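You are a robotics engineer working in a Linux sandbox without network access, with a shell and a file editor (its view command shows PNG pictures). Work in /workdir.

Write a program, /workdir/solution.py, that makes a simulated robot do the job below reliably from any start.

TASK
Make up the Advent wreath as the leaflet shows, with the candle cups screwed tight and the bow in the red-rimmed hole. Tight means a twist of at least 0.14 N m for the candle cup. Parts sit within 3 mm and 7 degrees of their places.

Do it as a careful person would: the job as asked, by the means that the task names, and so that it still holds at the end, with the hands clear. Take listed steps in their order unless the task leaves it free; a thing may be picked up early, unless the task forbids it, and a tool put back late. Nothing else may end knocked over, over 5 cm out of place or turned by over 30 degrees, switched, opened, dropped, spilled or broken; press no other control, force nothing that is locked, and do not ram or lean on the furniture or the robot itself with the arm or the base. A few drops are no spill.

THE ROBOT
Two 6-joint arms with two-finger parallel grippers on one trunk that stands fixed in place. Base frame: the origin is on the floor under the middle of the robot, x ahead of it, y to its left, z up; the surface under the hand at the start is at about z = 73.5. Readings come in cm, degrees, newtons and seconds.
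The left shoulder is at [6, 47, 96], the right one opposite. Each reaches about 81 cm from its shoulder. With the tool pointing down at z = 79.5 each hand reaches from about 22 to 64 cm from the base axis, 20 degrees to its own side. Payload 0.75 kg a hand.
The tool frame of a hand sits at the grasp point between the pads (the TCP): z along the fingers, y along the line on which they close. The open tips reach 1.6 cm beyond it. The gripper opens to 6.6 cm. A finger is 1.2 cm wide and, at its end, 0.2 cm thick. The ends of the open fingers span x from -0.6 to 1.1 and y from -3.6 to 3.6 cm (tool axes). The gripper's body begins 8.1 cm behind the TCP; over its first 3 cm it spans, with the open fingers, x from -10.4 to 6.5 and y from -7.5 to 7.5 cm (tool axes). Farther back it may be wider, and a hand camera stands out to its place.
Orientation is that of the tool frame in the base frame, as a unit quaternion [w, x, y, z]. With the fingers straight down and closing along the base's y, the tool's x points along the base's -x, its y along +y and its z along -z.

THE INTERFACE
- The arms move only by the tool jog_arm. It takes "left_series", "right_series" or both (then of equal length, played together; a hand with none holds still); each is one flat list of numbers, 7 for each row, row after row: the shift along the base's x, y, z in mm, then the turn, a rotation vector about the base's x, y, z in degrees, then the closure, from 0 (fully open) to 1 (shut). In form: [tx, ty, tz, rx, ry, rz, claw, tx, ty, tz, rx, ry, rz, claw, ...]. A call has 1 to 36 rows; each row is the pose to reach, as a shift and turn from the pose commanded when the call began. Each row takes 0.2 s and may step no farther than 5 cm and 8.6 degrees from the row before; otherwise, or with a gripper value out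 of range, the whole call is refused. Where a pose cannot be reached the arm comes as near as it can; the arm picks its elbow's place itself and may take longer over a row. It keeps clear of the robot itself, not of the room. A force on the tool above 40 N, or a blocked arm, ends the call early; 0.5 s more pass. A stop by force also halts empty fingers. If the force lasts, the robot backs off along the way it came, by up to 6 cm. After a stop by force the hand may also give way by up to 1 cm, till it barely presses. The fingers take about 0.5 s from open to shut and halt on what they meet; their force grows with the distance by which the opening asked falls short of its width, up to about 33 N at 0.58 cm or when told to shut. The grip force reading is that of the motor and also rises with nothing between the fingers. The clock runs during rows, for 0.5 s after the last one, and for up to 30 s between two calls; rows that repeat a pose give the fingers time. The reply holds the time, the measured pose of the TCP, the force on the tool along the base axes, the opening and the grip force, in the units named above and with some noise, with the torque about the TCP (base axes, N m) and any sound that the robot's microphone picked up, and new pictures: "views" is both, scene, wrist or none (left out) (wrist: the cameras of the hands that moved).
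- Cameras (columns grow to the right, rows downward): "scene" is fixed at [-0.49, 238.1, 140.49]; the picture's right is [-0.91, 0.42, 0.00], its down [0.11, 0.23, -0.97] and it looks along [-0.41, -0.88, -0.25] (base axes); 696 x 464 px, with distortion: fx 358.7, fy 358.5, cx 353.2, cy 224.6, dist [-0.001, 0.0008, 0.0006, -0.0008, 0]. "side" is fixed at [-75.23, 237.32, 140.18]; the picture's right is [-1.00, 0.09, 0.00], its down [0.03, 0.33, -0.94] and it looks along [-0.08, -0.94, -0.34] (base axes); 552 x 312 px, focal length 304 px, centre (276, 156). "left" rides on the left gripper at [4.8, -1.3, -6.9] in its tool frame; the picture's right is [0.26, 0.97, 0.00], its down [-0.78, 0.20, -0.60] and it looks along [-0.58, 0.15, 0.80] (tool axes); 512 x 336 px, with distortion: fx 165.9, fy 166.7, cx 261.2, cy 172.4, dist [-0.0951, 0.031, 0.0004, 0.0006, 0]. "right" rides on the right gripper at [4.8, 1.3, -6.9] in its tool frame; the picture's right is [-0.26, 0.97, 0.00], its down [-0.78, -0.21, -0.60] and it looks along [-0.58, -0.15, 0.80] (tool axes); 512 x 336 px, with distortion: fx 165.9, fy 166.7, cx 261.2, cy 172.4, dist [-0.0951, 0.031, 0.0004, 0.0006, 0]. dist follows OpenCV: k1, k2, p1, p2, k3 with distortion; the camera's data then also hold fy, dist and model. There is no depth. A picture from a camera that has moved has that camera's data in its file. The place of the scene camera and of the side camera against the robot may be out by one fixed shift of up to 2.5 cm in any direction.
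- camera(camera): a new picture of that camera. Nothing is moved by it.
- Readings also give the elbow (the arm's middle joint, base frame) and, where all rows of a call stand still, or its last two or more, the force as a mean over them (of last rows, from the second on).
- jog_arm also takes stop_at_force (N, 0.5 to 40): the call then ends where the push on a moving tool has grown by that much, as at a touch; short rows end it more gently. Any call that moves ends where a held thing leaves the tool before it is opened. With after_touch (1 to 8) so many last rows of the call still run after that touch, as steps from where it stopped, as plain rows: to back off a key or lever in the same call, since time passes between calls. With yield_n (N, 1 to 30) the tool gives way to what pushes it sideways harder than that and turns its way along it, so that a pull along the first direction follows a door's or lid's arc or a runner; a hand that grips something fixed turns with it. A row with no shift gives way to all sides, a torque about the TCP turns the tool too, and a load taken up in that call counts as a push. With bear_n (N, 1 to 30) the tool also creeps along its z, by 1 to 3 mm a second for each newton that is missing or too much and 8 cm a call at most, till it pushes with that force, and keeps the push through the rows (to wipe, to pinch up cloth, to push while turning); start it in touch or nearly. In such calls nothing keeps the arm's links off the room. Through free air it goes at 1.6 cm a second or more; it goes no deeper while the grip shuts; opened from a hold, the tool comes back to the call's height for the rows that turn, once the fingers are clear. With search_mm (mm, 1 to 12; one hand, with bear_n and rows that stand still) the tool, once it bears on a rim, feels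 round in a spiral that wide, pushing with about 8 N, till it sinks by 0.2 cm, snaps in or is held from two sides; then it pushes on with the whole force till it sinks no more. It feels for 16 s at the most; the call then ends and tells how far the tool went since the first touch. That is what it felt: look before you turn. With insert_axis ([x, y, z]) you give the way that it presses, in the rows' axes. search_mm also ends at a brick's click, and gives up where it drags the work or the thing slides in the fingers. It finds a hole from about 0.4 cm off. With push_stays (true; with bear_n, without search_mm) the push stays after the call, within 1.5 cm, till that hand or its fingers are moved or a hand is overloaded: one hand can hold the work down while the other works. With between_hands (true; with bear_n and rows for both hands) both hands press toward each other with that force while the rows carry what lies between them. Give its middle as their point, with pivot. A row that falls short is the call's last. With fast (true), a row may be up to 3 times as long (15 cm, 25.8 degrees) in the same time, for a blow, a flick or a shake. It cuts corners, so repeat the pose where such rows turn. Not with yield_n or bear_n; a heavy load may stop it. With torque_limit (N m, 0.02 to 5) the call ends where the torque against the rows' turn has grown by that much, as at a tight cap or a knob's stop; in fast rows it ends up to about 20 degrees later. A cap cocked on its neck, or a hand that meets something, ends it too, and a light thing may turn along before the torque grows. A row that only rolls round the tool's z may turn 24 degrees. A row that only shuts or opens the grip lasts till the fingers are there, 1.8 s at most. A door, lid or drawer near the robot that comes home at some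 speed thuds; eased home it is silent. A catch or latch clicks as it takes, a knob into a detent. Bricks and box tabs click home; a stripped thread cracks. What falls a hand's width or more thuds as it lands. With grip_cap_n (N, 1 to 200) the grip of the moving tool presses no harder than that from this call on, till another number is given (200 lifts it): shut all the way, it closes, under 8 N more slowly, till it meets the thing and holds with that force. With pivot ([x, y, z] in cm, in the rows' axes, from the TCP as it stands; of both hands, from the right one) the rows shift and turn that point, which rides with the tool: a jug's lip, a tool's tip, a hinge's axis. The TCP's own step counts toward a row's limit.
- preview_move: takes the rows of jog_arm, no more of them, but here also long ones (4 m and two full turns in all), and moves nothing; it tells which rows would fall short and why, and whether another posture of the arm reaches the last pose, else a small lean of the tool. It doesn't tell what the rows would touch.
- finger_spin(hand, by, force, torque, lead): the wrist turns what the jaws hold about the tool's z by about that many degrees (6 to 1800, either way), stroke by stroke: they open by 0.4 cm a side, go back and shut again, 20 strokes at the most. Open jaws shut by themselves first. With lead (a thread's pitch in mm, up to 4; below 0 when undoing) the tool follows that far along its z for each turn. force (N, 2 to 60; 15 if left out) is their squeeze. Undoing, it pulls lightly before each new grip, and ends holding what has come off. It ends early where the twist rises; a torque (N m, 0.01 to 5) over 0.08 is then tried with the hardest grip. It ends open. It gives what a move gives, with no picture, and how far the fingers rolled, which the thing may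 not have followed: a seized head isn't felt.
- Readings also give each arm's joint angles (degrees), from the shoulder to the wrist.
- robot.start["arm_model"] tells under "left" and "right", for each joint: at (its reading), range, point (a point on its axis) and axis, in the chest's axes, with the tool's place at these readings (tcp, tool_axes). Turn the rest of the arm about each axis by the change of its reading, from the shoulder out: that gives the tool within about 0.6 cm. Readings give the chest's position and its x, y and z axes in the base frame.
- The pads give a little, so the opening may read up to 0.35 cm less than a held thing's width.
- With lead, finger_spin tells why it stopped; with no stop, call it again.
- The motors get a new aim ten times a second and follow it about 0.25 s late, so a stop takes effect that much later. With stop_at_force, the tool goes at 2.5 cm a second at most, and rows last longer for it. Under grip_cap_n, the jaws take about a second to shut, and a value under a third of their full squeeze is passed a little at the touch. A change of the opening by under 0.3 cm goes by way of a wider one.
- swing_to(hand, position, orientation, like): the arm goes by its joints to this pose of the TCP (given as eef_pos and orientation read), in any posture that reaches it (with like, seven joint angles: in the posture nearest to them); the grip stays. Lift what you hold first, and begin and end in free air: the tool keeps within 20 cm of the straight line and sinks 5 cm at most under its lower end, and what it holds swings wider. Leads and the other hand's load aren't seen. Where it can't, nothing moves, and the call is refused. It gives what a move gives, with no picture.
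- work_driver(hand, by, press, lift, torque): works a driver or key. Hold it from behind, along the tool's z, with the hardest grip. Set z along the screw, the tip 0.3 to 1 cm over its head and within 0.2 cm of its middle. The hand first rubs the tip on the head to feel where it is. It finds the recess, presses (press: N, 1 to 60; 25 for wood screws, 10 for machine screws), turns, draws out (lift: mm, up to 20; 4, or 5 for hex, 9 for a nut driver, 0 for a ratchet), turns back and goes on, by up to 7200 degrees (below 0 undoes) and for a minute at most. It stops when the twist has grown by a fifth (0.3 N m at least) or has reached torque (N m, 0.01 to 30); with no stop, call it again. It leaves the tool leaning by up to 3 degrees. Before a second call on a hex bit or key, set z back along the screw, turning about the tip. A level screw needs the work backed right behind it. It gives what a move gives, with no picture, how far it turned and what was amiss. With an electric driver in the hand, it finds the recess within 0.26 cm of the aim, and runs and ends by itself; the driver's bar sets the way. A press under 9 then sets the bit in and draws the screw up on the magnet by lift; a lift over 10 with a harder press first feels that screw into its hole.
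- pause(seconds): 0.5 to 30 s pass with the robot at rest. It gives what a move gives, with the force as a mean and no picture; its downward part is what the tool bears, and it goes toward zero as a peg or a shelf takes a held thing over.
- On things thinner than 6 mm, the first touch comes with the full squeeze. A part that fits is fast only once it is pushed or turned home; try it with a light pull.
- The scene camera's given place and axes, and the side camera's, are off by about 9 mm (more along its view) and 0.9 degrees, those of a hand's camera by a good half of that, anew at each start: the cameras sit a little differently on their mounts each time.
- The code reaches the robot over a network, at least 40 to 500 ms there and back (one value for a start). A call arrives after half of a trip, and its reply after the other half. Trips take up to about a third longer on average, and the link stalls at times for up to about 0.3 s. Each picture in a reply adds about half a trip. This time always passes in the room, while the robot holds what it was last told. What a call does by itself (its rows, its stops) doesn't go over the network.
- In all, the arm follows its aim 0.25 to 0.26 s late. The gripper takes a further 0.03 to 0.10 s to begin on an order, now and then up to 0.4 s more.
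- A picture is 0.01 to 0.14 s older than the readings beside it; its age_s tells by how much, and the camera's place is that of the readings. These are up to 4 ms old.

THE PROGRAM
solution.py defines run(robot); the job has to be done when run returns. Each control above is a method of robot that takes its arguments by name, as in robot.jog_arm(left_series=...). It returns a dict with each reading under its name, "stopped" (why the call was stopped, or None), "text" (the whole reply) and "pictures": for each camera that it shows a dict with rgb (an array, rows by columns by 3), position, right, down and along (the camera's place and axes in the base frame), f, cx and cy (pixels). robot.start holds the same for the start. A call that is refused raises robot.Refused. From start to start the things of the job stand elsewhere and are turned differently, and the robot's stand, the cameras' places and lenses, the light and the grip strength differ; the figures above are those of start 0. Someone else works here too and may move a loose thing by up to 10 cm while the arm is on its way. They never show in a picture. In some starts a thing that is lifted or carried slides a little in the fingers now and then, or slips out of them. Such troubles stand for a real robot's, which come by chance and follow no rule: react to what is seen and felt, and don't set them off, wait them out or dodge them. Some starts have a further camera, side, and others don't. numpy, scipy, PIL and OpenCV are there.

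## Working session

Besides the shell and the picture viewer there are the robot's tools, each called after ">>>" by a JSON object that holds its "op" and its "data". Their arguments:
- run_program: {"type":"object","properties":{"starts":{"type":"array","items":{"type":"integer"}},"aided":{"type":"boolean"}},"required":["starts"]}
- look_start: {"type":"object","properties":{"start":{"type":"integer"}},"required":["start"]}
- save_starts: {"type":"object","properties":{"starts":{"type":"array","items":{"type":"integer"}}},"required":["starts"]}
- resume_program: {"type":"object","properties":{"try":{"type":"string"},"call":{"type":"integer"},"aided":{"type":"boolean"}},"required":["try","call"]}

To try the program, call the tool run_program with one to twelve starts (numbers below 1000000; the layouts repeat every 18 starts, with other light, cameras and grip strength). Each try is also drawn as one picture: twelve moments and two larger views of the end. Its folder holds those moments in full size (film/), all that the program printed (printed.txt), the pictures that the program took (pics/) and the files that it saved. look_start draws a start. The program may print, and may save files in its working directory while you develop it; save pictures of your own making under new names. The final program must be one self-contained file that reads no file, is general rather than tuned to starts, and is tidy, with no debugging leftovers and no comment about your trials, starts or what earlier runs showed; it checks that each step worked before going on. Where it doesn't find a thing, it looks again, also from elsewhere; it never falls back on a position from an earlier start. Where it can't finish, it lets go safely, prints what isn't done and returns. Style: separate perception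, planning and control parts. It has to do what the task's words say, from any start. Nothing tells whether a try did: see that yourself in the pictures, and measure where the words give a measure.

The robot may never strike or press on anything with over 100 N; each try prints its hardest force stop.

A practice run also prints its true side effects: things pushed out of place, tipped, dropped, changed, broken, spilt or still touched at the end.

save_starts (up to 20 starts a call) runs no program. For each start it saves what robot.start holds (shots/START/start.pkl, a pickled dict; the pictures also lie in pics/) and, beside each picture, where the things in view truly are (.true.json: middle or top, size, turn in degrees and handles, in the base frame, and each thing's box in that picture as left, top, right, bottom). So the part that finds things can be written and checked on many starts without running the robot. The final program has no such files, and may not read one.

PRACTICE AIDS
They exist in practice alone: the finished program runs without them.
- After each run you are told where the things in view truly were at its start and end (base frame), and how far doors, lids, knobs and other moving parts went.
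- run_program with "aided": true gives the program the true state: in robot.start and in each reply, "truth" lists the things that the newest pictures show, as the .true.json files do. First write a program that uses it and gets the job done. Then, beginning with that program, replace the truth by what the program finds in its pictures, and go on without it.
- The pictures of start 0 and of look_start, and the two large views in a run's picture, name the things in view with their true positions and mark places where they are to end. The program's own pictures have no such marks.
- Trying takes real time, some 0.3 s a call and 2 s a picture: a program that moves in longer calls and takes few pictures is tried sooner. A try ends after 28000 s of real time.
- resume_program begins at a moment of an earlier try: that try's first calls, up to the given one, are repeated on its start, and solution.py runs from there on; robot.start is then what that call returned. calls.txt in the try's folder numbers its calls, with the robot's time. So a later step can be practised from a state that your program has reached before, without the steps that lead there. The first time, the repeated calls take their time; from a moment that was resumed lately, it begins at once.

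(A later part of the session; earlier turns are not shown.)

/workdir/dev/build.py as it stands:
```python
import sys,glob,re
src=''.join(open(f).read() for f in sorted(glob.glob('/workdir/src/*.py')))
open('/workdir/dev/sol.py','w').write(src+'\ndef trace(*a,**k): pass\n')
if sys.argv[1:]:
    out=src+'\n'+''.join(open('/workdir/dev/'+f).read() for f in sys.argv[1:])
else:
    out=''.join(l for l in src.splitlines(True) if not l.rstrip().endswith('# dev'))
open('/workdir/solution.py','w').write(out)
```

```bash
cd /workdir; cat src/60_control.py
```

```text
# ======================================================================
# Control: moving the arms in true coordinates
# ======================================================================

class Trouble(Exception):
    """Something went otherwise than planned, and the step has to begin afresh."""


class Arms:
    """Turns true joint paths into rows, allowing for zero errors, sag and the joints' dead band."""

    SAG = np.array([0.17, 0.15])
    DEAD_BAND = np.array([0.27, 0.12, 0.38, 0.12, 0.12, 0.25])
    LOADED_BAND = 0.085
    ROWS = 36

    def __init__(self, robot, kinematics, calibration):
        self.robot, self.kinematics, self.calibration = robot, kinematics, calibration
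        self.reply = robot.start
        self.aim = {side: self.reading(side) - self.sag(side, self.reading(side)) for side in SIDES}
        self.claw = dict.fromkeys(SIDES, 0.0)
        self.held = dict.fromkeys(SIDES)

    def reading(self, side):
        """Joint readings, sharpened by the finer reading of the tool's place."""
        q = np.array(self.reply[side + "_joint angles"], float)[Kinematics.MOVING]
        place, _, pivots, spins = self.kinematics[side].chain(q)
        jacobian = np.cross(spins, place - pivots).T * RAD
        miss = np.array(self.reply[side + "_eef_pos"]) - place
        return q + jacobian.T @ np.linalg.solve(jacobian @ jacobian.T + 0.1 * np.eye(3), miss)

    def joints(self, side):
        q = self.reading(side)
        return q + self.calibration.joint_error(side, q)

    def pose(self, side):
        return self.kinematics[side].forward(self.joints(side))

    def gap(self, side):
        return self.reply[side + "_finger_gap"]

    def coming_gap(self, side):
        return self.gap(side) if self.claw[side] == 1 else OPEN * (1 - self.claw[side])

    def slipped(self, side):
        return self.held[side] is not None and self.gap(side) < 0.55 * width_of(self.held[side].kind)

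    def force(self, side):  # dev
        return np.array(self.reply[side + "_wrist_force"])  # dev

    def sag(self, side, q):
        return np.r_[0, self.SAG * self.kinematics[side].load(q), 0, 0, 0]

    def dead_band(self, side, q):
        return self.DEAD_BAND + np.r_[0, self.LOADED_BAND * abs(self.kinematics[side].load(q)[0]), 0, 0, 0, 0]

    def at_ease(self, side):
        """The commanded joints, brought within the dead band of where the arm rests."""
        q = self.reading(side)
        rest, room = q - self.sag(side, q), self.dead_band(side, q) + 0.1
        return np.clip(self.aim[side], rest - room, rest + room)

    def resync(self, side):
        self.aim[side] = self.at_ease(side)

    def ease(self, side):
        """Stop pressing on anything."""
        self.send(side, self.subdivide(side, [self.at_ease(side)], 0.5))

    def come_free(self, side):
        """Rise from a press that may have shifted the commanded pose, and take that up again in free air."""
        self.nudge(side, 1.8 * UP, rows=4, hold=1)
        self.resync(side)

    def views(self):
        pictures = self.reply["pictures"]
        return {side: self.calibration.adopt(View(pictures[side], side, self.reading(side), self.gap(side)))
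                for side in SIDES if side in pictures}

    def look(self, sides):
        """Pictures from some hands, once they stand still."""
        still = {side + "_series": 2 * ([0.0] * 6 + [self.claw[side]]) for side in sides}
        self.reply = self.robot.jog_arm(**still, views="wrist")
        return self.views()

    def commands(self, side, path):
        """Commanded joints that bring the true joints along a path."""
        q = self.reading(side)
        play = self.aim[side] - q + self.sag(side, q)
        commands = []
        for true in path:
            wanted = true - self.calibration.joint_error(side, true)
            step = wanted - q
            share = np.clip(np.abs(step) / 0.08, 0, 1)
            play = play + share * (np.sign(step) * self.dead_band(side, wanted) - play)
            q = wanted
            commands.append(q - self.sag(side, q) + play)
        return commands

    def subdivide(self, side, commands, pace):
        """Add commands in between so that no row is longer than the pace allows."""
        forward = self.kinematics[side].forward
        dense, previous = [], self.aim[side]
        for q in commands:
            fine = np.linspace(previous, q, 2 + int(np.abs(q - previous).max() / 2))
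            poses = [forward(point) for point in fine]
            cost = np.cumsum([0] + [max(norm(b[0] - a[0]) / 4.5, norm(turn_vector(b[1] @ a[1].T)) / 7.8,
                                        np.abs(fine[1] - fine[0]).max() / 10) / pace
                                    for a, b in zip(poses, poses[1:])]) + 1e-6 * np.arange(len(fine))
            shares = np.interp(np.linspace(0, cost[-1], 1 + int(np.ceil(cost[-1])))[1:], cost,
                               np.linspace(0, 1, len(fine)))
            dense += [previous + share * (q - previous) for share in shares]
            previous = q
        return dense

    def send(self, side, commands, picture=False, **options):
        """Play commanded joints as rows. Returns False if they were stopped."""
        forward = self.kinematics[side].forward
        for first in range(0, len(commands), self.ROWS):
            chunk = commands[first:first + self.ROWS]
            origin, axes = forward(self.aim[side])
            series = [float(value) for place, turned in map(forward, chunk)
                      for value in (*(10 * (place - origin)), *turn_vector(turned @ axes.T), self.claw[side])]
            if picture and first + self.ROWS >= len(commands):
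                options["views"] = "wrist"
            self.reply = self.robot.jog_arm(**{side + "_series": series}, **options)
            self.aim[side] = chunk[-1]
            if self.reply["stopped"]:
                self.resync(side)
                return False
        return True

    def follow(self, side, path, pace=1.0, settle=1, learn=0.5, **options):
        """Run a true joint path; in free air, learn from where it ends. Returns False if it was stopped."""
        commands = self.subdivide(side, self.commands(side, path), pace)
        if not self.send(side, commands + commands[-1:] * settle, **options):
            return False
        self.aim[side] = self.aim[side] - learn * np.clip(path[-1] - self.joints(side), -1.5, 1.5)
        return True

    def line(self, side, place, axes=None, step=1.5):
        """True joint path along a straight line from the present pose, or None if it leaves the reach."""
        origin, start = self.pose(side)
        spin = np.zeros(3) if axes is None else turn_vector(axes @ start.T)
        count = int(np.ceil(max(norm(place - origin) / step, norm(spin) / 6, 1e-3)))
        path, previous = [], self.joints(side)
        for share in np.arange(1, count + 1) / count:
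            previous = self.kinematics[side].inverse(origin + share * (place - origin), turn(share * spin) @ start,
                                                     previous)
            if previous is None:
                return None
            path.append(previous)
        return path

    def point(self, side, local):
        place, axes = self.pose(side)
        return place + axes @ local

    def nudge(self, side, shift=(0, 0, 0), spin=(0, 0, 0), rows=1, hold=0, **options):
        """Plain rows from the commanded pose, for work in contact."""
        shift, spin = np.asarray(shift, float), np.asarray(spin, float)
        shares = np.minimum(np.arange(1, rows + hold + 1) / rows, 1)
        series = [float(value) for share in shares for value in (*(10 * share * shift), *(share * spin),
                                                                  self.claw[side])]
        place, axes = self.kinematics[side].forward(self.aim[side])
        aim = self.kinematics[side].inverse(place + shift, turn(spin) @ axes, self.aim[side])
        if aim is not None:
            self.aim[side] = aim
        self.reply = self.robot.jog_arm(**{side + "_series": series}, **options)
        if self.reply["stopped"] or "bear_n" in options:
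            self.resync(side)
        return self.reply

    def set_gap(self, side, gap, hold=1, **options):
        self.claw[side] = float(np.clip(1 - gap / OPEN, 0, 1))
        return self.nudge(side, hold=hold, **options)

    def slide(self, side, shift, pace=0.4, **options):
        """Shift the tool along a straight line. Returns False if it can't or was stopped."""
        path = self.line(side, self.pose(side)[0] + shift)
        return path is not None and self.follow(side, path, pace, **options)

    def lower(self, side, local, depth, lag):
        """Go down in small steps till a point has sunk by a depth or trails its command by a lag. Returns how far."""
        start, asked, sunk = self.point(side, local)[2], 0.0, 0.0
        while sunk < depth and asked - sunk < lag:
            self.nudge(side, -0.25 * UP, rows=2)
            asked, sunk = asked + 0.25, start - self.point(side, local)[2]
            trace("      lower", asked, round(sunk, 2), self.point(side, local), self.force(side), self.gap(side))  # dev
        return sunk


class Plumb:
    """Lands a held part's foot on a spot. Each joint always arrives from one side, so errors repeat and are learnt."""

    BACK_OFF = np.array([0.5, 0.4, 0.5, 0.7, 0.5, 0.7])

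    def __init__(self, arms, side, axes):
        self.arms, self.side, self.axes = arms, side, axes
        self.error, self.rehearsals = np.zeros(3), 0
        place, _, pivots, spins = arms.kinematics[side].chain(arms.joints(side))
        rising = np.linalg.solve(np.vstack([np.cross(spins, place - pivots).T, spins.T]), np.r_[UP, 0, 0, 0])
        self.back_off = np.copysign(self.BACK_OFF, rising)

    def foot(self):
        return self.arms.point(self.side, self.arms.held[self.side].foot)

    def down(self, goal, run):
        """Postures that bring the foot straight down onto a goal."""
        place, q = goal - self.error - self.axes @ self.arms.held[self.side].foot, self.arms.joints(self.side)
        path = [self.arms.kinematics[self.side].inverse(place + height * UP, self.axes, q)
                for height in np.linspace(run, 0, 1 + int(np.ceil(run / 0.3)))]
        if any(posture is None for posture in path):
            raise Trouble("out of reach")
        return path

    def land(self, goal, run):
        """Rise, back off and come down the last run to a goal. Returns how far from it the foot ends."""
        arms, side = self.arms, self.side
        rise = arms.line(side, arms.pose(side)[0] + max(goal[2] + run - self.foot()[2], 0.1) * UP, step=0.7) or []
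        path = self.down(goal, run)
        if not arms.follow(side, rise + 2 * [path[0] + self.back_off] + path, learn=0):
            raise Trouble(arms.reply["stopped"])
        return self.foot() - goal

    def rehearse(self, goal, run):
        miss = self.land(goal, run)
        self.rehearsals += 1
        self.error += miss * max(0.6, 1 / self.rehearsals)
        return miss

    def sway(self, depth, width):
        """Go on down by a depth while the last joint, which has least play, swings the foot to and fro."""
        arms, side = self.arms, self.side
        place, axes = arms.kinematics[side].forward(arms.aim[side])
        low = arms.kinematics[side].inverse(place - depth * UP, axes, arms.aim[side])
        if low is None:
            raise Trouble("out of reach")
        rows = np.arange(1, 19)
        commands = np.linspace(arms.aim[side], low, len(rows) + 1)[1:]
        swing = min(width / max(abs(arms.held[side].foot[0]), 0.3) / RAD, 8.5)
        commands[:, 5] += swing * np.minimum(1, np.minimum(rows / 3, (19 - rows) / 6)) * np.sin(rows * np.pi / 3)
        if not arms.send(side, [*commands, low]):
            raise Trouble(arms.reply["stopped"])

    def feel(self, mouth):
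        """Touch a stud's top with the cup's rim, then press the cup onto the stud or else feel round for the way onto
        it. Returns whether the cup sank."""
        self.land(mouth + 0.5 * frame(UP, self.axes[:, 1])[:, 1] - 0.4 * UP, 1.6)
        on_top = self.foot()[2] - 0.27
        trace("    touched", 10 * (self.foot() - mouth) @ frame(UP, self.axes[:, 1]))  # dev
        self.land(mouth - 0.3 * UP, 1.8)
        trace("    landed", 10 * (self.foot() - mouth) @ frame(UP, self.axes[:, 1]), self.arms.force(self.side))  # dev
        self.sway(0.3, 0.2)
        trace("    pressed", 10 * (self.foot() - mouth) @ frame(UP, self.axes[:, 1]), self.arms.force(self.side))  # dev
        if self.foot()[2] > on_top:
            self.arms.nudge(self.side, rows=2, bear_n=4, search_mm=4, insert_axis=[0, 0, -1])
            trace("    felt", 10 * (self.foot() - mouth) @ frame(UP, self.axes[:, 1]), said(self.arms.reply))  # dev
        if self.foot()[2] > on_top:
            self.arms.come_free(self.side)
            return False
        return True

    def enter(self, mouth):
        """Lower the foot into a mouth, and on till it is home. Returns False if it stands on the rim instead."""
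        kind = self.arms.held[self.side].kind
        for _ in range(3):
            miss = self.rehearse(mouth + 0.25 * UP, 1.5)
            trace("    dry", 10 * miss)  # dev
            if norm(miss) < 0.1:
                break
        if kind == "cup":
            return self.feel(mouth)
        self.land(mouth - 0.3 * UP, 2.05)
        trace("    landed", 10 * (self.foot() - mouth) @ frame(UP, self.axes[:, 1]), self.arms.force(self.side))  # dev
        for depth, width, least in ((0.25, 0.45, 0.35), (0.8, 0.2, 0.85)):
            self.sway(depth, width)
            trace("    swayed", 10 * (self.foot() - mouth) @ frame(UP, self.axes[:, 1]), self.arms.force(self.side))  # dev
            if self.foot()[2] > mouth[2] - least:
                return False
        home = mouth[2] - HANDLING[kind].depth + (0.3 if kind in PICKS else -0.1)
        for _ in range(3):
            if self.foot()[2] > home + 0.15:
                self.sway(min(self.foot()[2] - home, 0.6), 0.1)
                trace("    in", 10 * (self.foot() - mouth) @ frame(UP, self.axes[:, 1]), self.arms.force(self.side))  # dev
        return True


class Screwing:
    """Turns a cup clockwise stroke by stroke, learning from each where its axis is."""

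    RUN_IN, RISE, PUSH = 8.0, 0.5, 0.2
    THREAD = 1000.0
    # Twists (N m) over that of turning freely: suspect, tight, tight with a margin, and tight for certain.
    SUSPECT, ENOUGH, TIGHT, FIRM = 0.12, 0.17, 0.2, 0.26

    def __init__(self, arms, side, pivot, span, turned):
        self.arms, self.side, self.pivot, self.turned = arms, side, pivot, turned
        self.axes = arms.pose(side)[1]
        self.ends = span[0], span[1] - self.RUN_IN
        self.free = []

    def angle(self):
        return turn_vector(self.arms.pose(self.side)[1] @ self.axes.T)[2]

    def miss(self):
        return self.arms.point(self.side, CUP_PAD) - self.pivot

    def twist(self):
        """The torque of the wrist's last joint, its own friction included."""
        return -np.dot(self.arms.reply[self.side + "_wrist_torque"], self.arms.pose(self.side)[1][:, 2])

    def excess(self):
        return self.twist() - np.median(self.free)

    def path(self, angles, heights, step):
        """Postures through some angles and heights."""
        stations = np.r_[0, np.cumsum(np.maximum(np.ceil(np.abs(np.diff(angles)) / step), 1))]
        path, q = [], self.arms.joints(self.side)
        for station in np.arange(stations[-1]) + 1:
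            axes = about_z(np.interp(station, stations, angles)) @ self.axes
            place = self.pivot + np.interp(station, stations, heights) * UP - axes @ CUP_PAD
            q = self.arms.kinematics[self.side].inverse(place, axes, q)
            if q is None:
                raise Trouble("out of reach")
            path.append(q)
        return path

    def wind_back(self):
        """Let go, swing back, and grip anew."""
        arms, side, start = self.arms, self.side, self.ends[1]
        arms.set_gap(side, SWING_GAP, hold=0)
        if not self.free:
            arms.come_free(side)
        for _ in range(4):
            now = self.angle()
            path = self.path([now, now, start + self.RUN_IN, start], [0, self.RISE, self.RISE, 0], 7.5)
            path.insert(-2, path[-3])
            ran = arms.follow(side, path, learn=0.7)
            trace("      back", ran, self.miss(), arms.force(side))  # dev
            if ran and norm(self.miss()) < 0.2:
                break
        if not ran or norm(self.miss()) > 0.45:
            raise Trouble("the fingers can't get round the cup")
        self.free.append(self.twist())
        arms.set_gap(side, 0, hold=0, grip_cap_n=40)
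        if not 0.85 < arms.gap(side) / width_of("cup") < 1.15:
            raise Trouble("the fingers missed the cup")

    def turn(self, most, step=4.0, **options):
        """Turn on by an angle, or to the end of the stroke. Returns False if that was stopped."""
        start, before = self.angle(), self.miss()
        push = self.PUSH if most > 20 else self.PUSH / 2
        path = self.path([start, max(self.ends[0], start - most)], [-self.PUSH / 2, -push], step)
        ran = self.arms.follow(self.side, path, settle=0, learn=0, **options)
        swept = self.angle() - start
        self.turned -= swept
        trace("    turned %d %d" % (-swept, self.turned), ran, "twist %.2f excess %.2f" % (self.twist(), self.excess()), before, self.miss(), self.arms.gap(self.side), self.pivot)  # dev
        if self.arms.gap(self.side) < 0.8 * width_of("cup"):
            raise Trouble("the fingers slid off the cup")
        if swept < -45:
            spin = about_z(swept)[:2, :2]
            axis = np.linalg.solve(np.eye(2) - spin, self.miss()[:2] - spin @ before[:2])
            self.pivot = self.pivot + np.r_[np.clip(0.5 * axis, -0.2, 0.2), 0]
        return ran

    def spent(self):
        """Whether the hand is at the end of its stroke, or has rolled away round the cup."""
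        return self.angle() < self.ends[0] + 4 or norm(self.miss()[:2]) > 0.4

    def stroke(self):
        """One stroke, in short turns at its start and near the thread's end. Returns whether the cup turned freely."""
        self.wind_back()
        most, torque = 12, 0.3
        while self.turn(most, torque_limit=torque) and self.excess() < self.SUSPECT + 0.1 * (len(self.free) < 3):
            if self.turned < self.THREAD:
                self.free.append(self.twist())
            if self.spent():
                return True
            most, torque = max(self.THREAD + 40 - self.turned, 12), 0.12 if self.turned < self.THREAD else 0.3
        return False

    def creep(self):
        """Turn in small steps. Returns the greatest twist that two in a row bore, for it rises and falls as the pads
        slide over a tight cup's facets."""
        twists, peak = [], 0.0
        while len(twists) < 10 and peak < self.FIRM:
            if self.spent():
                self.wind_back()
            self.turn(4, 2)
            twists.append(self.excess())
            peak = max(peak, sum(twists[-2:]) / 2)
        return peak

    def tighten(self):
        """Screw the cup down till fresh grips in a row find it tight; more of them if that comes before the thread's
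        end. Returns whether they did."""
        twists, limit = [], self.turned + 1.6 * self.THREAD
        while self.turned < limit:
            if twists:
                self.wind_back()
            elif self.stroke():
                continue
            twist = self.creep()
            trace("    crept", twist, len(self.free), np.median(self.free))  # dev
            twists = twists + [twist] if twist > self.SUSPECT else []
            spare = len(twists) - (2 if self.turned > self.THREAD else 5)
            if spare >= 0 and np.mean(twists[-2:]) > self.TIGHT or spare >= 2 and np.mean(twists[-4:]) > self.ENOUGH:
                return True
        return False
```

```bash
cd /workdir; sed -n 1,300p src/70_task.py
```

```text
# ======================================================================
# The job
# ======================================================================

TABLE = 73.5
# The leaflet's steps in their order, as sites and the parts that go there; far sites come before near ones.
STEPS = [(8, "cup"), (5, "cup"), (12, "cup"), (1, "cup"), (0, "bow"),
         (9, "cone"), (11, "cone"), (4, "cone"), (2, "cone"), (7, "gold"), (6, "gold"), (10, "red"), (3, "red"),
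         (8, "purple"), (5, "purple"), (12, "pink"), (1, "purple")]
KIT = collections.Counter(kind for _, kind in STEPS)
OUTWARD = {"left": 1, "right": -1}


class Job:
    def __init__(self, robot):
        self.kinematics = {side: Kinematics(robot.start, side) for side in SIDES}
        self.calibration = Calibration(self.kinematics, TABLE)
        self.arms = Arms(robot, self.kinematics, self.calibration)
        self.troubles = Trouble, robot.Refused
        self.homes = {side: self.kinematics[side].inverse([28, 36 * OUTWARD[side], TABLE + 29], tool_axes(0))
                      for side in SIDES}
        self.world = self.planner = None
        self.white, self.open_views = {}, {}
        self.attempted = self.lost = None
        self.troubles_in_a_row, self.spinning, self.turned = 0, False, 0.0

    # ---- Getting about

    def travel(self, side, route, picture=False):
        """Go through the postures of a route."""
        if route is None:
            raise Trouble("no way to move the %s arm" % side)
        pace = 1.0 if self.arms.held[side] is None else 0.7
        for leg, posture in enumerate(route, 1):
            last = leg == len(route)
            if not self.arms.follow(side, [posture], pace, settle=2 * last, picture=picture and last):
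                raise Trouble(self.arms.reply["stopped"])
        trace("    travel", side, len(route), route[-1].round(), (self.arms.joints(side) - route[-1]).round(1))  # dev
        (place, axes), (wanted, wanted_axes) = self.arms.pose(side), self.kinematics[side].forward(route[-1])
        if norm(place - wanted) > 2.5 or norm(turn_vector(axes @ wanted_axes.T)) > 8:
            raise Trouble("the %s arm fell short" % side)
        self.check_grip(side)

    def reach(self, side, place, axes, picture=False):
        goal = self.planner.joints(side, place, axes)
        if np.isnan(goal).any():
            raise Trouble("out of reach")
        self.travel(side, self.planner.route(side, goal), picture)

    def slide(self, side, shift, pace=0.4, **options):
        if not self.arms.slide(side, shift, pace, **options):
            raise Trouble(self.arms.reply["stopped"] or "out of reach")
        self.check_grip(side)

    def park(self, side):
        if np.abs(self.arms.joints(side) - self.homes[side]).max() > 5:
            self.travel(side, self.planner.route(side, self.homes[side]))

    def check_grip(self, side):
        if self.arms.slipped(side):
            raise Trouble("the %s slipped out" % self.arms.held[side].kind)

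    # ---- Looking

    def seen(self, views):
        """Views with their material maps, and with the other hand's fingers masked unless behind what it holds."""
        for side, view in views.items():
            (place, axes), holds = self.arms.pose(other(side)), self.arms.held[other(side)] is not None
            signs = [sign for sign in (1, -1) if not holds or sign * (view.place - place) @ axes[:, 1] > -1]
            views[side] = covered(prepared(view, self.white[side]),
                                  finger_hulls(place, axes, self.arms.gap(other(side)), signs))
        return views

    def look_from(self, side, route):
        self.travel(side, route, picture=True)
        return self.seen(self.arms.views())[side]

    def calibrate(self):
        """Find the wreath, and learn each arm's errors by looking at its marks from many sides."""
        arms, calibration = self.arms, self.calibration
        views = list(arms.views().values())
        for view in views:
            calibration.observe(view)

        def glance(side, place, axes):
            posture = self.kinematics[side].inverse(place, axes)
            if posture is not None and arms.follow(side, [posture], settle=2, picture=True):
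                views.append(arms.views()[side])
                calibration.observe(views[-1])

        for side, out in OUTWARD.items():
            arms.follow(other(side), [self.homes[other(side)]])
            arms.claw[side] = 0.6
            for x, y, azimuth in itertools.product((34, 40), (5, -8, 18), (0, -50)):
                if not calibration.found:
                    glance(side, [x, out * y, TABLE + 30], tool_axes(out * azimuth))
            for x, y, z, azimuth, lean, roll in (
                    (-5, 8, 20.5, 0, 0, 0), (-5, 8, 18.5, -110, 0, 0), (-7, 3, 15.5, 45, 0, 0), (-10, 4, 12.5, -30, 20, 0),
                    (-2, -1, 14.5, -50, 28, 0), (-6, 14, 16.5, 0, 0, -25), (-12, 14, 17.5, 0, 0, 18)):
                if calibration.found:
                    glance(side, calibration.values[:3] + [x, out * y, z],
                           about_z(out * azimuth) @ about(0, out * roll) @ tool_axes(0, lean))
        arms.follow("right", [self.homes["right"]])
        if not calibration.found:
            raise Trouble("the wreath is not to be seen")
        self.world = World(calibration)
        self.planner = Planner(arms, self.world)
        middle = self.world.centre - World.RIM * UP
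        self.white = {side: board_chroma([view for view in views if view.side == side], middle) for side in SIDES}
        views = [prepared(calibration.locate(view), self.white[view.side]) for view in views]
        self.open_views = {view.side: view for view in views[:2]}
        return views

    def scan(self, views, centre=None, radius=0.0):
        """Add to some views till they show the table, or what lies round a centre, and all that looks like an unknown
        part from several sides."""
        world, views = self.world, list(views)
        sides = [side for side in SIDES if self.arms.held[side] is None]
        points = world.level(1.5)[::12, ::12].reshape(-1, 3)
        reaches = np.array([norm((points - self.kinematics[side].shoulder)[:, :2]) for side in sides])
        wanted = (reaches.min(axis=0) < 74) & (world.fixed_distance(points + 4 * UP) > -2.5)
        if centre is not None:
            wanted &= norm((points - centre)[:, :2]) < radius
        for index, side in enumerate(sides):
            mine = points[wanted & (reaches.argmin(axis=0) == index)]
            for _ in range(20 * (len(mine) > 3)):
                earlier, need = [], 1.3 + (2.7 * hints(views, world, mine) if views else np.zeros(len(mine)))
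                for view in views:
                    shown, sights = showing(view, mine)
                    need = np.maximum(need - (shown * novelty(sights, earlier))[0], 0)
                    earlier += [(shown, sights)] * bool(shown.any())
                if need.sum() < 4:
                    break
                try:
                    self.park(other(side))
                    self.arms.claw[side] = 0.0
                    posture, gain = self.planner.survey_pose(side, self.open_views[side], mine, need, earlier)
                    trace("    scan", side, round(need.sum()), round(gain), len(mine))  # dev
                    if gain < 3 + 0.012 * len(mine):
                        break
                    views.append(self.look_from(side, self.planner.route(side, posture)))
                except self.troubles as trouble:
                    trace("  SCAN TROUBLE", trouble)  # dev
                    self.back_away(side)
        return views

    def missing(self):
        known = self.world.parts() + [held for held in self.arms.held.values() if held is not None]
        return KIT - collections.Counter(part.kind for part in known)

    def survey(self, views):
        """Map the table and find all the parts."""
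        world = self.world
        views = self.scan(views)
        world.map_leaflet(views)
        world.loose = detect(views, world, KIT, world.area)
        trace("survey0", len(views), self.missing(), keep=(views, copy.deepcopy(world)))  # dev
        if self.missing():
            views += self.search()
        world.map_ground(views)
        trace("survey", len(views), self.missing(), keep=(views, copy.deepcopy(world)))  # dev

    def search(self, centre=None, radius=14.0):
        """Look afresh for the parts that aren't accounted for, round a centre or everywhere. Returns the views."""
        world, views = self.world, self.scan([], centre, radius)
        if views:
            recheck(views, world, [part for part in world.loose if centre is None or norm(part.centre - centre) < radius])
            views = self.scan(views, centre, radius)
            world.loose += detect(views, world, self.missing(), world.area)
        trace("search", centre, len(views), self.missing(), keep=(views, copy.deepcopy(self.world)))  # dev
        return views

    def inspect(self, side, part):
        """A loose part as two close views show it, or more if they leave doubt."""
        world, views = self.world, []
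        rivals = [rival for rival in world.parts(part) if norm(rival.centre - part.centre) < 12]

        def dislike(sights):
            cost = ((angle_between(sights, UP) - (55 if part.kind in CANDLES else 38)) / 18) ** 2
            for view in views:
                cost += 4 * ramp(angle_between(sights, view.place - part.centre), 60, 15)
            for rival in rivals:
                centres, radii = rival.spheres()
                gaps = norm(np.cross(sights[:, None], centres - part.centre)) - radii - part.shape.width
                cost += 1.5 * ramp(gaps.min(axis=1), 0.7, -1)
            return cost

        self.park(other(side))
        self.arms.claw[side] = 0.4
        found = part
        while len(views) < 2 or len(views) < 4 and 0.1 < found.quality < 0.6:
            route = self.planner.vantage(side, found.centre, 13 + part.shape.middle, dislike, (part,))
            views.append(self.look_from(side, route))
            if len(views) > 1:
                if world.on_wreath(part.centre):
                    self.track(without(views, [part]))
                found = fit_resting(part.kind, views, part.centre, world, rivals)
        trace("  inspect", part.kind, found.centre, found.centre - part.centre, round(found.tilt), round(found.quality, 2), keep=(views, found, part, rivals))  # dev
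        world.loose.remove(part)
        if found.quality < 0.3 or any(rival.distance(found.centre) < 0 for rival in rivals):
            self.lost = part.centre
            raise Trouble("the %s is no longer there" % part.kind)
        world.loose.append(found)
        if norm(found.centre - part.centre) > 2:
            raise Trouble("the %s has moved" % part.kind)
        for rival in rivals:
            if rival in world.loose and norm(rival.centre - found.centre) < 8:
                better = fit_resting(rival.kind, views, rival.centre, world, world.parts(rival))
                trace("    rival", rival.kind, better.centre - rival.centre, round(rival.tilt), round(better.tilt), round(rival.quality, 2), round(better.quality, 2))  # dev
                if better.quality > max(0.5, 0.8 * rival.quality) and norm(better.centre - rival.centre) < 1.5:
                    world.loose[world.loose.index(rival)] = better
        return found

    def track(self, views, slide=1.2, twist=4.0):
        """Follow the wreath, which slides on the board when it is worked on."""
        shift, turned = fit_wreath(views, self.world, slide, twist)
        self.world.centre, self.world.yaw = self.world.centre + shift, self.world.yaw + turned

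    def find_wreath(self):
        """Measure anew where the wreath lies, however far it went."""
        views = self.scan([], self.world.centre, 24)
        if views:
            self.world.centre = ring_centre(views, self.world)
            self.track(views, 1.0, 30)
            self.track(views, 0.6, 4)
        trace("  wreath", self.world.centre, self.world.yaw, keep=(views, copy.deepcopy(self.world)))  # dev

    # ---- Taking and leaving parts

    def plan(self, planning, *arguments):
        """The best move by a way of planning, as if the idle arm were parked; with less room if there is no other."""
        self.planner.alone = True
        for self.planner.leeway in (0.15, 0.4, 0.7, 1.2):
            move = planning(*arguments)
            if move is not None:
                break
        self.planner.alone = False
        return move

    def choose(self, site, kind):
        """The part to go on with, freshly measured: one that is on the wreath already, else the handiest."""
        world = self.world

        def spare():
            return [part for part in world.loose if part.kind == kind and not any(
                world.sits(part, there) for there, its in STEPS if its == kind and there != site)]

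        if not spare():
            self.search()
        parts = sorted(spare(), key=lambda part: norm(part.centre - world.site(site)))
        if not parts:
            raise Trouble("no %s to be found" % kind)
        first = [part for part in parts if world.on_wreath(part.centre)]
        move = None if first else self.plan(self.planner.next_move, site, parts)
        if move is not None:
            return self.inspect(move.side, move.part)
        part = (first or parts)[0]
        return self.inspect(min(SIDES, key=lambda side: norm(self.kinematics[side].shoulder - part.centre)), part)

    def grasp(self, move):
        """Close the fingers on a part, as planned."""
        if move is None:
            raise Trouble("the part is out of reach")
        arms, world = self.arms, self.world
        side, part, (place, axes) = move.side, move.part, move.pose
        trace("  move", side, round(move.cost, 1), self.planner.leeway, move.grip.centre, move.grip.axis, move.goal and move.goal.centre)  # dev
        self.park(other(side))
        self.attempted = move.pose
        arms.claw[side] = 1 - opening(part.kind) / OPEN
        self.reach(side, place + STAND_OFF * way_out(axes), axes, picture=True)
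        view = among(self.seen(arms.views())[side], part.kind, part.centre, world.parts(part))
        shift, fits = offset_of(part, view, 0.7)
        trace("  pregrasp", shift, round(fits, 2), keep=([view], part.moved(shift, np.eye(3))))  # dev
        if fits < 0.15:
            raise Trouble("the %s has moved" % part.kind)
        place = place + shift * [1, 1, 0.5]
        for back in (1.8, 0.0):
            self.slide(side, place + back * way_out(axes) - arms.pose(side)[0], 0.3, learn=0.8 * (back > 0))
        trace("  at", arms.pose(side)[0] - place, arms.force(side))  # dev
        miss = (arms.pose(side)[0] - place) @ axes
        if norm(miss) > 1.0:
            raise Trouble("the fingers can't get at the %s" % part.kind)
        arms.set_gap(side, 0, hold=3, grip_cap_n=HANDLING[part.kind].squeeze)
        trace("  gap", arms.gap(side), arms.reply[side + "_grasp_force"])  # dev
        if not 0.7 < arms.gap(side) / width_of(part.kind) < 1.2:
            raise Trouble("the fingers missed the %s" % part.kind)
        world.loose.remove(part)
        arms.held[side] = move.grip.moved(-miss * [1, 0, 1], np.eye(3))

    def let_go(self, side):
        """Open the fingers and draw them away."""
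        arms = self.arms
        arms.ease(side)
        arms.set_gap(side, min(arms.gap(side) + 1.2, OPEN), hold=2)
        arms.resync(side)
        self.slide(side, STAND_OFF * way_out(arms.pose(side)[1]), 0.3)

    def hand_over(self, side, part):
```

```bash
cd /workdir; sed -n 301,600p src/70_task.py
```

```text
        """Count what a hand holds as loose again, in a given pose."""
        self.arms.held[side] = None
        self.world.loose.append(part)
        return part

    def put_down(self, side, rest):
        """Set the held part on the board."""
        if rest is None:
            raise Trouble("nowhere to put it down")
        arms = self.arms
        tool = arms.pose(side)
        views = list(self.seen(arms.look([side])).values())
        found = fit_held(arms.held[side].moved(*tool), views, tool, 0.6)
        trace("  in hand", found.within(*tool).centre - arms.held[side].centre, angle_between(found.within(*tool).axis, arms.held[side].axis), round(found.quality, 2), keep=(views, found))  # dev
        if found.quality > 0.3 and found.kind in PICKS:
            arms.held[side] = found.within(*tool)
        held = arms.held[side]
        for lift in (0.0, 0.4, 0.8, 1.5):
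            (cost,), (place,), (axes,) = self.planner.best_poses(side, rest.moved(lift * UP, np.eye(3)), [held])
            if np.isfinite(cost):
                break
        else:
            raise Trouble("no way to put the %s down" % held.kind)
        self.attempted = place, axes
        self.reach(side, place + 4 * UP, axes)
        self.slide(side, place + 0.9 * UP - arms.pose(side)[0], 0.3, learn=0)
        arms.lower(side, np.zeros(3), 2.2 + lift, 0.3)
        self.hand_over(side, Part(held.kind, np.r_[held.moved(*arms.pose(side)).centre[:2], rest.centre[2]], rest.axis))
        self.let_go(side)

    # ---- Fitting parts to the wreath

    def sightings(self, side, site, part):
        """Both hands' views, lined up on a site, and how far the site lies from where it was thought to be."""
        views = self.seen(self.arms.look(SIDES))
        own, far = views[side], views[other(side)]
        masked = without((own, far), [part], 0.12)
        self.track(masked)
        target = self.world.topmost(site)
        shifts, fits = zip(*(offset_of(target, view, 0.5) for view in masked))
        trace("    site", shifts[0], shifts[1], np.round(fits, 2), self.world.centre, self.world.yaw, keep=([own, far], target, part, shifts, self.arms.pose(side)))  # dev
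        if min(fits) < 0.2:
            return None, None
        sight, far_sight = (unit(target.centre - view.place) for view in (own, far))
        across = np.vstack([basis(far_sight), UP])
        offset = shifts[0] + sight * np.linalg.lstsq(
            across @ sight[:, None], across @ (shifts[1] - shifts[0]) - [0, 0, shifts[1][2]], rcond=None)[0]
        far.place = far.place + basis(far_sight).T @ basis(far_sight) @ (offset - shifts[1])
        return [own, far], offset

    def measure(self, side, site, likely, spread):
        """Measure the held part, from a likely pose in the hand, against its site. Returns the site's offset, as this
        hand's readings have it, or None if the site isn't seen."""
        arms = self.arms
        expected = likely.moved(*arms.pose(side))
        views, offset = self.sightings(side, site, expected)
        if views is None:
            return None
        rivals = self.world.parts()
        views = [among(view, expected.kind, expected.centre, rivals) for view in views]
        found = fit_held(expected, views, views[0].tool, spread)
        if found.quality < 0.4:
            found = max(found, fit_held(expected, views, views[0].tool, 1.5), key=lambda part: part.quality)
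        trace("    held", "foot", found.foot - expected.foot, "tilt", round(found.tilt, 1), "q", round(found.quality, 2), "offset", offset, keep=(views, found))  # dev
        if found.quality < 0.2:
            raise Trouble("the %s sits askew in the fingers" % found.kind)
        arms.held[side] = found.within(*views[0].tool)
        return offset

    def mouth(self, site, kind):
        return self.world.seat(site, kind).foot + HANDLING[kind].depth * UP

    def hover(self, side, site, offset, like=None):
        """Bring the held part upright over its site. Returns the plumb that lowers it from there."""
        held = self.arms.held[side]
        for self.planner.leeway in (0.15, 0.5):
            self.planner.alone = like is None
            (cost,), (place,), (axes,) = self.planner.seating(side, site, [held], like)
            self.planner.alone = False
            if np.isfinite(cost):
                self.attempted = place, axes
                foot = self.mouth(site, held.kind) + offset + lookout(held.kind, axes) + 0.6 * UP
                self.reach(side, foot - axes @ held.foot, axes)
                return Plumb(self.arms, side, axes)
        raise Trouble("the %s can't be put in as it is held" % held.kind)

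    def watch(self, side, site):
        """Post the other hand where it sees the site and the held part's foot from a second side."""
        arms = self.arms
        target = self.mouth(site, arms.held[side].kind) + 0.5 * UP
        place, axes = arms.pose(side)
        own = azimuth_of(place + axes @ CAMERA - target)

        def dislike(sights):
            return ((angle_between(sights, UP) - 58) / 11) ** 2 + 4 * np.cos((azimuth_of(sights) - own) * RAD) ** 2

        arms.claw[other(side)] = 0.9
        self.travel(other(side), self.planner.vantage(other(side), target, 14, dislike))

    def insert(self, side, site):
        """Put the held part into its site. Returns the mouth that it went into."""
        arms, grip, kind = self.arms, self.arms.held[side], self.arms.held[side].kind
        plumb, offset = self.hover(side, site, 0), 0
        self.watch(side, site)
        asides = itertools.cycle((0, 0.06, 0.11, -0.08, 0, 0.18, -0.16))
        spread, tolerance, unseen = 0.8, 3.0, 0
        for _ in range(16):
            plumb.rehearse(self.mouth(site, kind) + offset + lookout(kind, plumb.axes), 0.6)
            measured = self.measure(side, site, grip if kind == "cup" else arms.held[side], spread)
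            if measured is None:
                unseen += 1
                if unseen > 2:
                    raise Trouble("the site is not to be seen")
                if unseen == 2:
                    self.slide(side, STAND_OFF * UP)
                    self.park(other(side))
                    self.find_wreath()
                    self.park(other(side))
                    plumb, offset = self.hover(side, site, 0), 0
                self.watch(side, site)
                continue
            offset, spread = measured, 0.4
            if angle_between(plumb.axes @ arms.held[side].axis, UP) > tolerance:
                plumb, tolerance = self.hover(side, site, offset, plumb.axes), tolerance + 0.7
                continue
            mouth, tolerance = self.mouth(site, kind) + offset, 3.5
            if plumb.enter(mouth + next(asides) * frame(UP, plumb.axes[:, 1])[:, 0]):
                return mouth
        raise Trouble("the %s won't go in" % kind)

    def screw(self, side, cup, pivot):
        """Screw the gripped cup tight; the pads belong on a pivot on its axis."""
        axes = self.arms.pose(side)[1]
        self.park(other(side))
        span = self.planner.sweep(side, cup, pivot, axes)
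        if span[1] - span[0] < 30:
            raise Trouble("no room to turn the cup")
        screwing = Screwing(self.arms, side, pivot, span, self.turned)
        trace("    span", screwing.ends, "lean", angle_between(axes[:, 2], -UP), screwing.miss(), self.arms.joints(side))  # dev
        try:
            self.spinning = not screwing.tighten()
        finally:
            self.turned = screwing.turned
        if self.spinning:
            raise Trouble("the cup won't get tight")

    def confirm(self, site, part):
        """Look whether a part that was let go sits in its place."""
        world = self.world
        sides = [side for side in SIDES if norm(self.arms.pose(side)[0] - part.centre) < 22]
        views = list(self.seen(self.arms.look(sides)).values())
        self.track(without(views, [part]))
        found = fit_seated(world.seat(site, part.kind), views, world.parts(part))
        trace("  confirm", found.centre - world.seat(site, part.kind).centre, round(found.quality, 2), true_of(part.kind, part.centre), true_of("ring", part.centre), keep=(views, found))  # dev
        return found.quality > 0.3 and world.sits(found, site)

    # ---- The steps

    def advance(self, site, kind):
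        """Make one move towards filling a site. Returns the part if it is in its place then."""
        arms, world = self.arms, self.world
        part = self.choose(site, kind)
        rides = self.spinning and part.centre[2] > world.seat(site, kind).centre[2] + 0.35
        threaded = self.turned > 360 and world.on_wreath(part.centre) and part.tilt < 10
        in_place = (world.sits(part, site) or threaded) and not rides
        if in_place and kind != "cup":
            return part
        move = self.plan(self.planner.regrip, part) if in_place else self.plan(self.planner.next_move, site, [part])
        self.grasp(move)
        side, level, self.spinning = move.side, part.foot[2], False
        if not in_place:
            self.slide(side, 5 * UP, 0.25)
            if move.goal is not None:
                return self.put_down(side, move.goal)
            self.turned = 0.0
            level = self.insert(side, site)[2] - 0.5
        foot = arms.point(side, arms.held[side].foot)
        part = self.hand_over(side, world.seat(site, kind))
        if kind == "cup":
            self.screw(side, part, np.r_[foot[:2], level + (CUP_PAD - move.grip.foot) @ move.grip.axis])
        self.let_go(side)
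        if self.confirm(site, part):
            return part
        self.find_wreath()
        part.centre = world.seat(site, kind).centre
        return None

    def back_away(self, side):
        """Free a hand from whatever it ran into."""
        arms = self.arms
        arms.resync(side)
        if arms.slipped(side):
            arms.held[side], self.lost = None, arms.pose(side)[0]
        if arms.held[side] is None and arms.claw[side] == 1:
            arms.set_gap(side, min(arms.gap(side) + 1.2, OPEN), hold=2)
        if arms.pose(side)[0][2] < self.world.board + 20:
            arms.slide(side, self.planner.escape(side), 0.3)

    def recover(self):
        """After trouble: get both hands clear, put down what they hold, and look for what was lost."""
        if self.attempted is not None:
            self.planner.shunned.append(self.attempted)
        self.attempted = None
        for side in SIDES:
            if self.arms.held[side] is not None and self.troubles_in_a_row > 3:
                self.arms.held[side], self.lost = None, self.arms.pose(side)[0]
            self.back_away(side)
        for side in SIDES:
            if self.arms.held[side] is not None:
                self.park(other(side))
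                self.planner.leeway = 0.5
                self.put_down(side, self.planner.somewhere(side))
        if self.lost is not None:
            centre, self.lost = self.lost, None
            self.search(centre)
        self.troubles_in_a_row = 0

    def fill(self, site, kind):
        """Go on trying till a site holds its part."""
        self.planner.shunned, self.spinning, self.turned = [], False, 0.0
        for _ in range(16):
            try:
                if self.troubles_in_a_row:
                    self.recover()
                trace("STEP", site, kind)  # dev
                part = self.advance(site, kind)
            except self.troubles as trouble:
                trace("  TROUBLE", trouble)  # dev
                self.troubles_in_a_row += 1
                continue
            if part is not None:
                self.world.loose.remove(part)
                self.world.seated.setdefault(site, []).append(kind)
                return

    def undone(self):
        return [(site, kind) for site, kind in STEPS if kind not in self.world.seated.get(site, ())]

    def fill_all(self):
        for site, kind in self.undone():
            if kind not in CANDLES or self.world.seated.get(site):
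                self.fill(site, kind)

    def look_over(self):
        """Look at the whole wreath; a part that isn't plainly in its place counts as loose again."""
        world = self.world
        views = self.scan([], world.centre, 16)
        self.track(views)
        for site in [site for site, kinds in world.seated.items() if kinds and kinds[-1] != "cup"]:
            kind = world.seated[site].pop()
            seat = world.seat(site, kind)
            found = fit_seated(seat, best_views(views, seat.centre) or views, world.parts())
            trace("  over", site, kind, found.centre - seat.centre, round(found.quality, 2))  # dev
            if found.quality > 0.2 and norm(found.centre - seat.centre) < 0.8:
                world.seated[site].append(kind)
            else:
                world.loose.append(seat)
        trace("looked over", self.undone(), keep=(views, copy.deepcopy(world)))  # dev

    def withdraw(self):
        """End with both hands empty and clear."""
        for _ in range(6):
            try:
                if self.troubles_in_a_row:
                    self.lost = None
                    self.recover()
                for side in SIDES:
                    self.park(side)
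                return
            except self.troubles:
                self.troubles_in_a_row += 1

    def make_up(self):
        try:
            self.survey(self.calibrate())
            self.fill_all()
            self.look_over()
            self.fill_all()
        except self.troubles as trouble:
            print("Stopped:", trouble)
            self.troubles_in_a_row += 1
        if self.world is None:
            print("Not done: the whole wreath")
            return
        self.withdraw()
        left = ["%s at %d degrees" % (kind, BEARINGS[site]) for site, kind in self.undone()]
        print("Not done: " + ", ".join(left) if left else "The wreath is made up.")


def run(robot):
    Job(robot).make_up()
```

```bash
cd /workdir; cat dev/ed.py; cd dev; python3 build.py; awk 'length>120{print FILENAME":"FNR": "length}' ../solution.py; python3 build.py tr.py
```

```text
def sub(f,a,b):
    f='/workdir/'+f; s=open(f).read(); assert s.count(a)==1,(f,a,s.count(a)); open(f,'w').write(s.replace(a,b))
def block(f,start,end,new):
    f='/workdir/'+f; s=open(f).read(); a=s.index(start); b=s.index(end,a+1) if end else len(s); open(f,'w').write(s[:a]+new+s[b:])
P='src/40_perception.py'; W='src/45_world.py'; L='src/50_planning.py'; C='src/60_control.py'; T='src/70_task.py'; S='src/20_shapes.py'
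../solution.py:1013: 121
../solution.py:1028: 125
../solution.py:1111: 122
../solution.py:1126: 121
../solution.py:1290: 125
../solution.py:1395: 122
../solution.py:1432: 121
../solution.py:1479: 126
../solution.py:1484: 123
../solution.py:1493: 126
../solution.py:1496: 135
../solution.py:1502: 123
../solution.py:2022: 123
../solution.py:2087: 122
```

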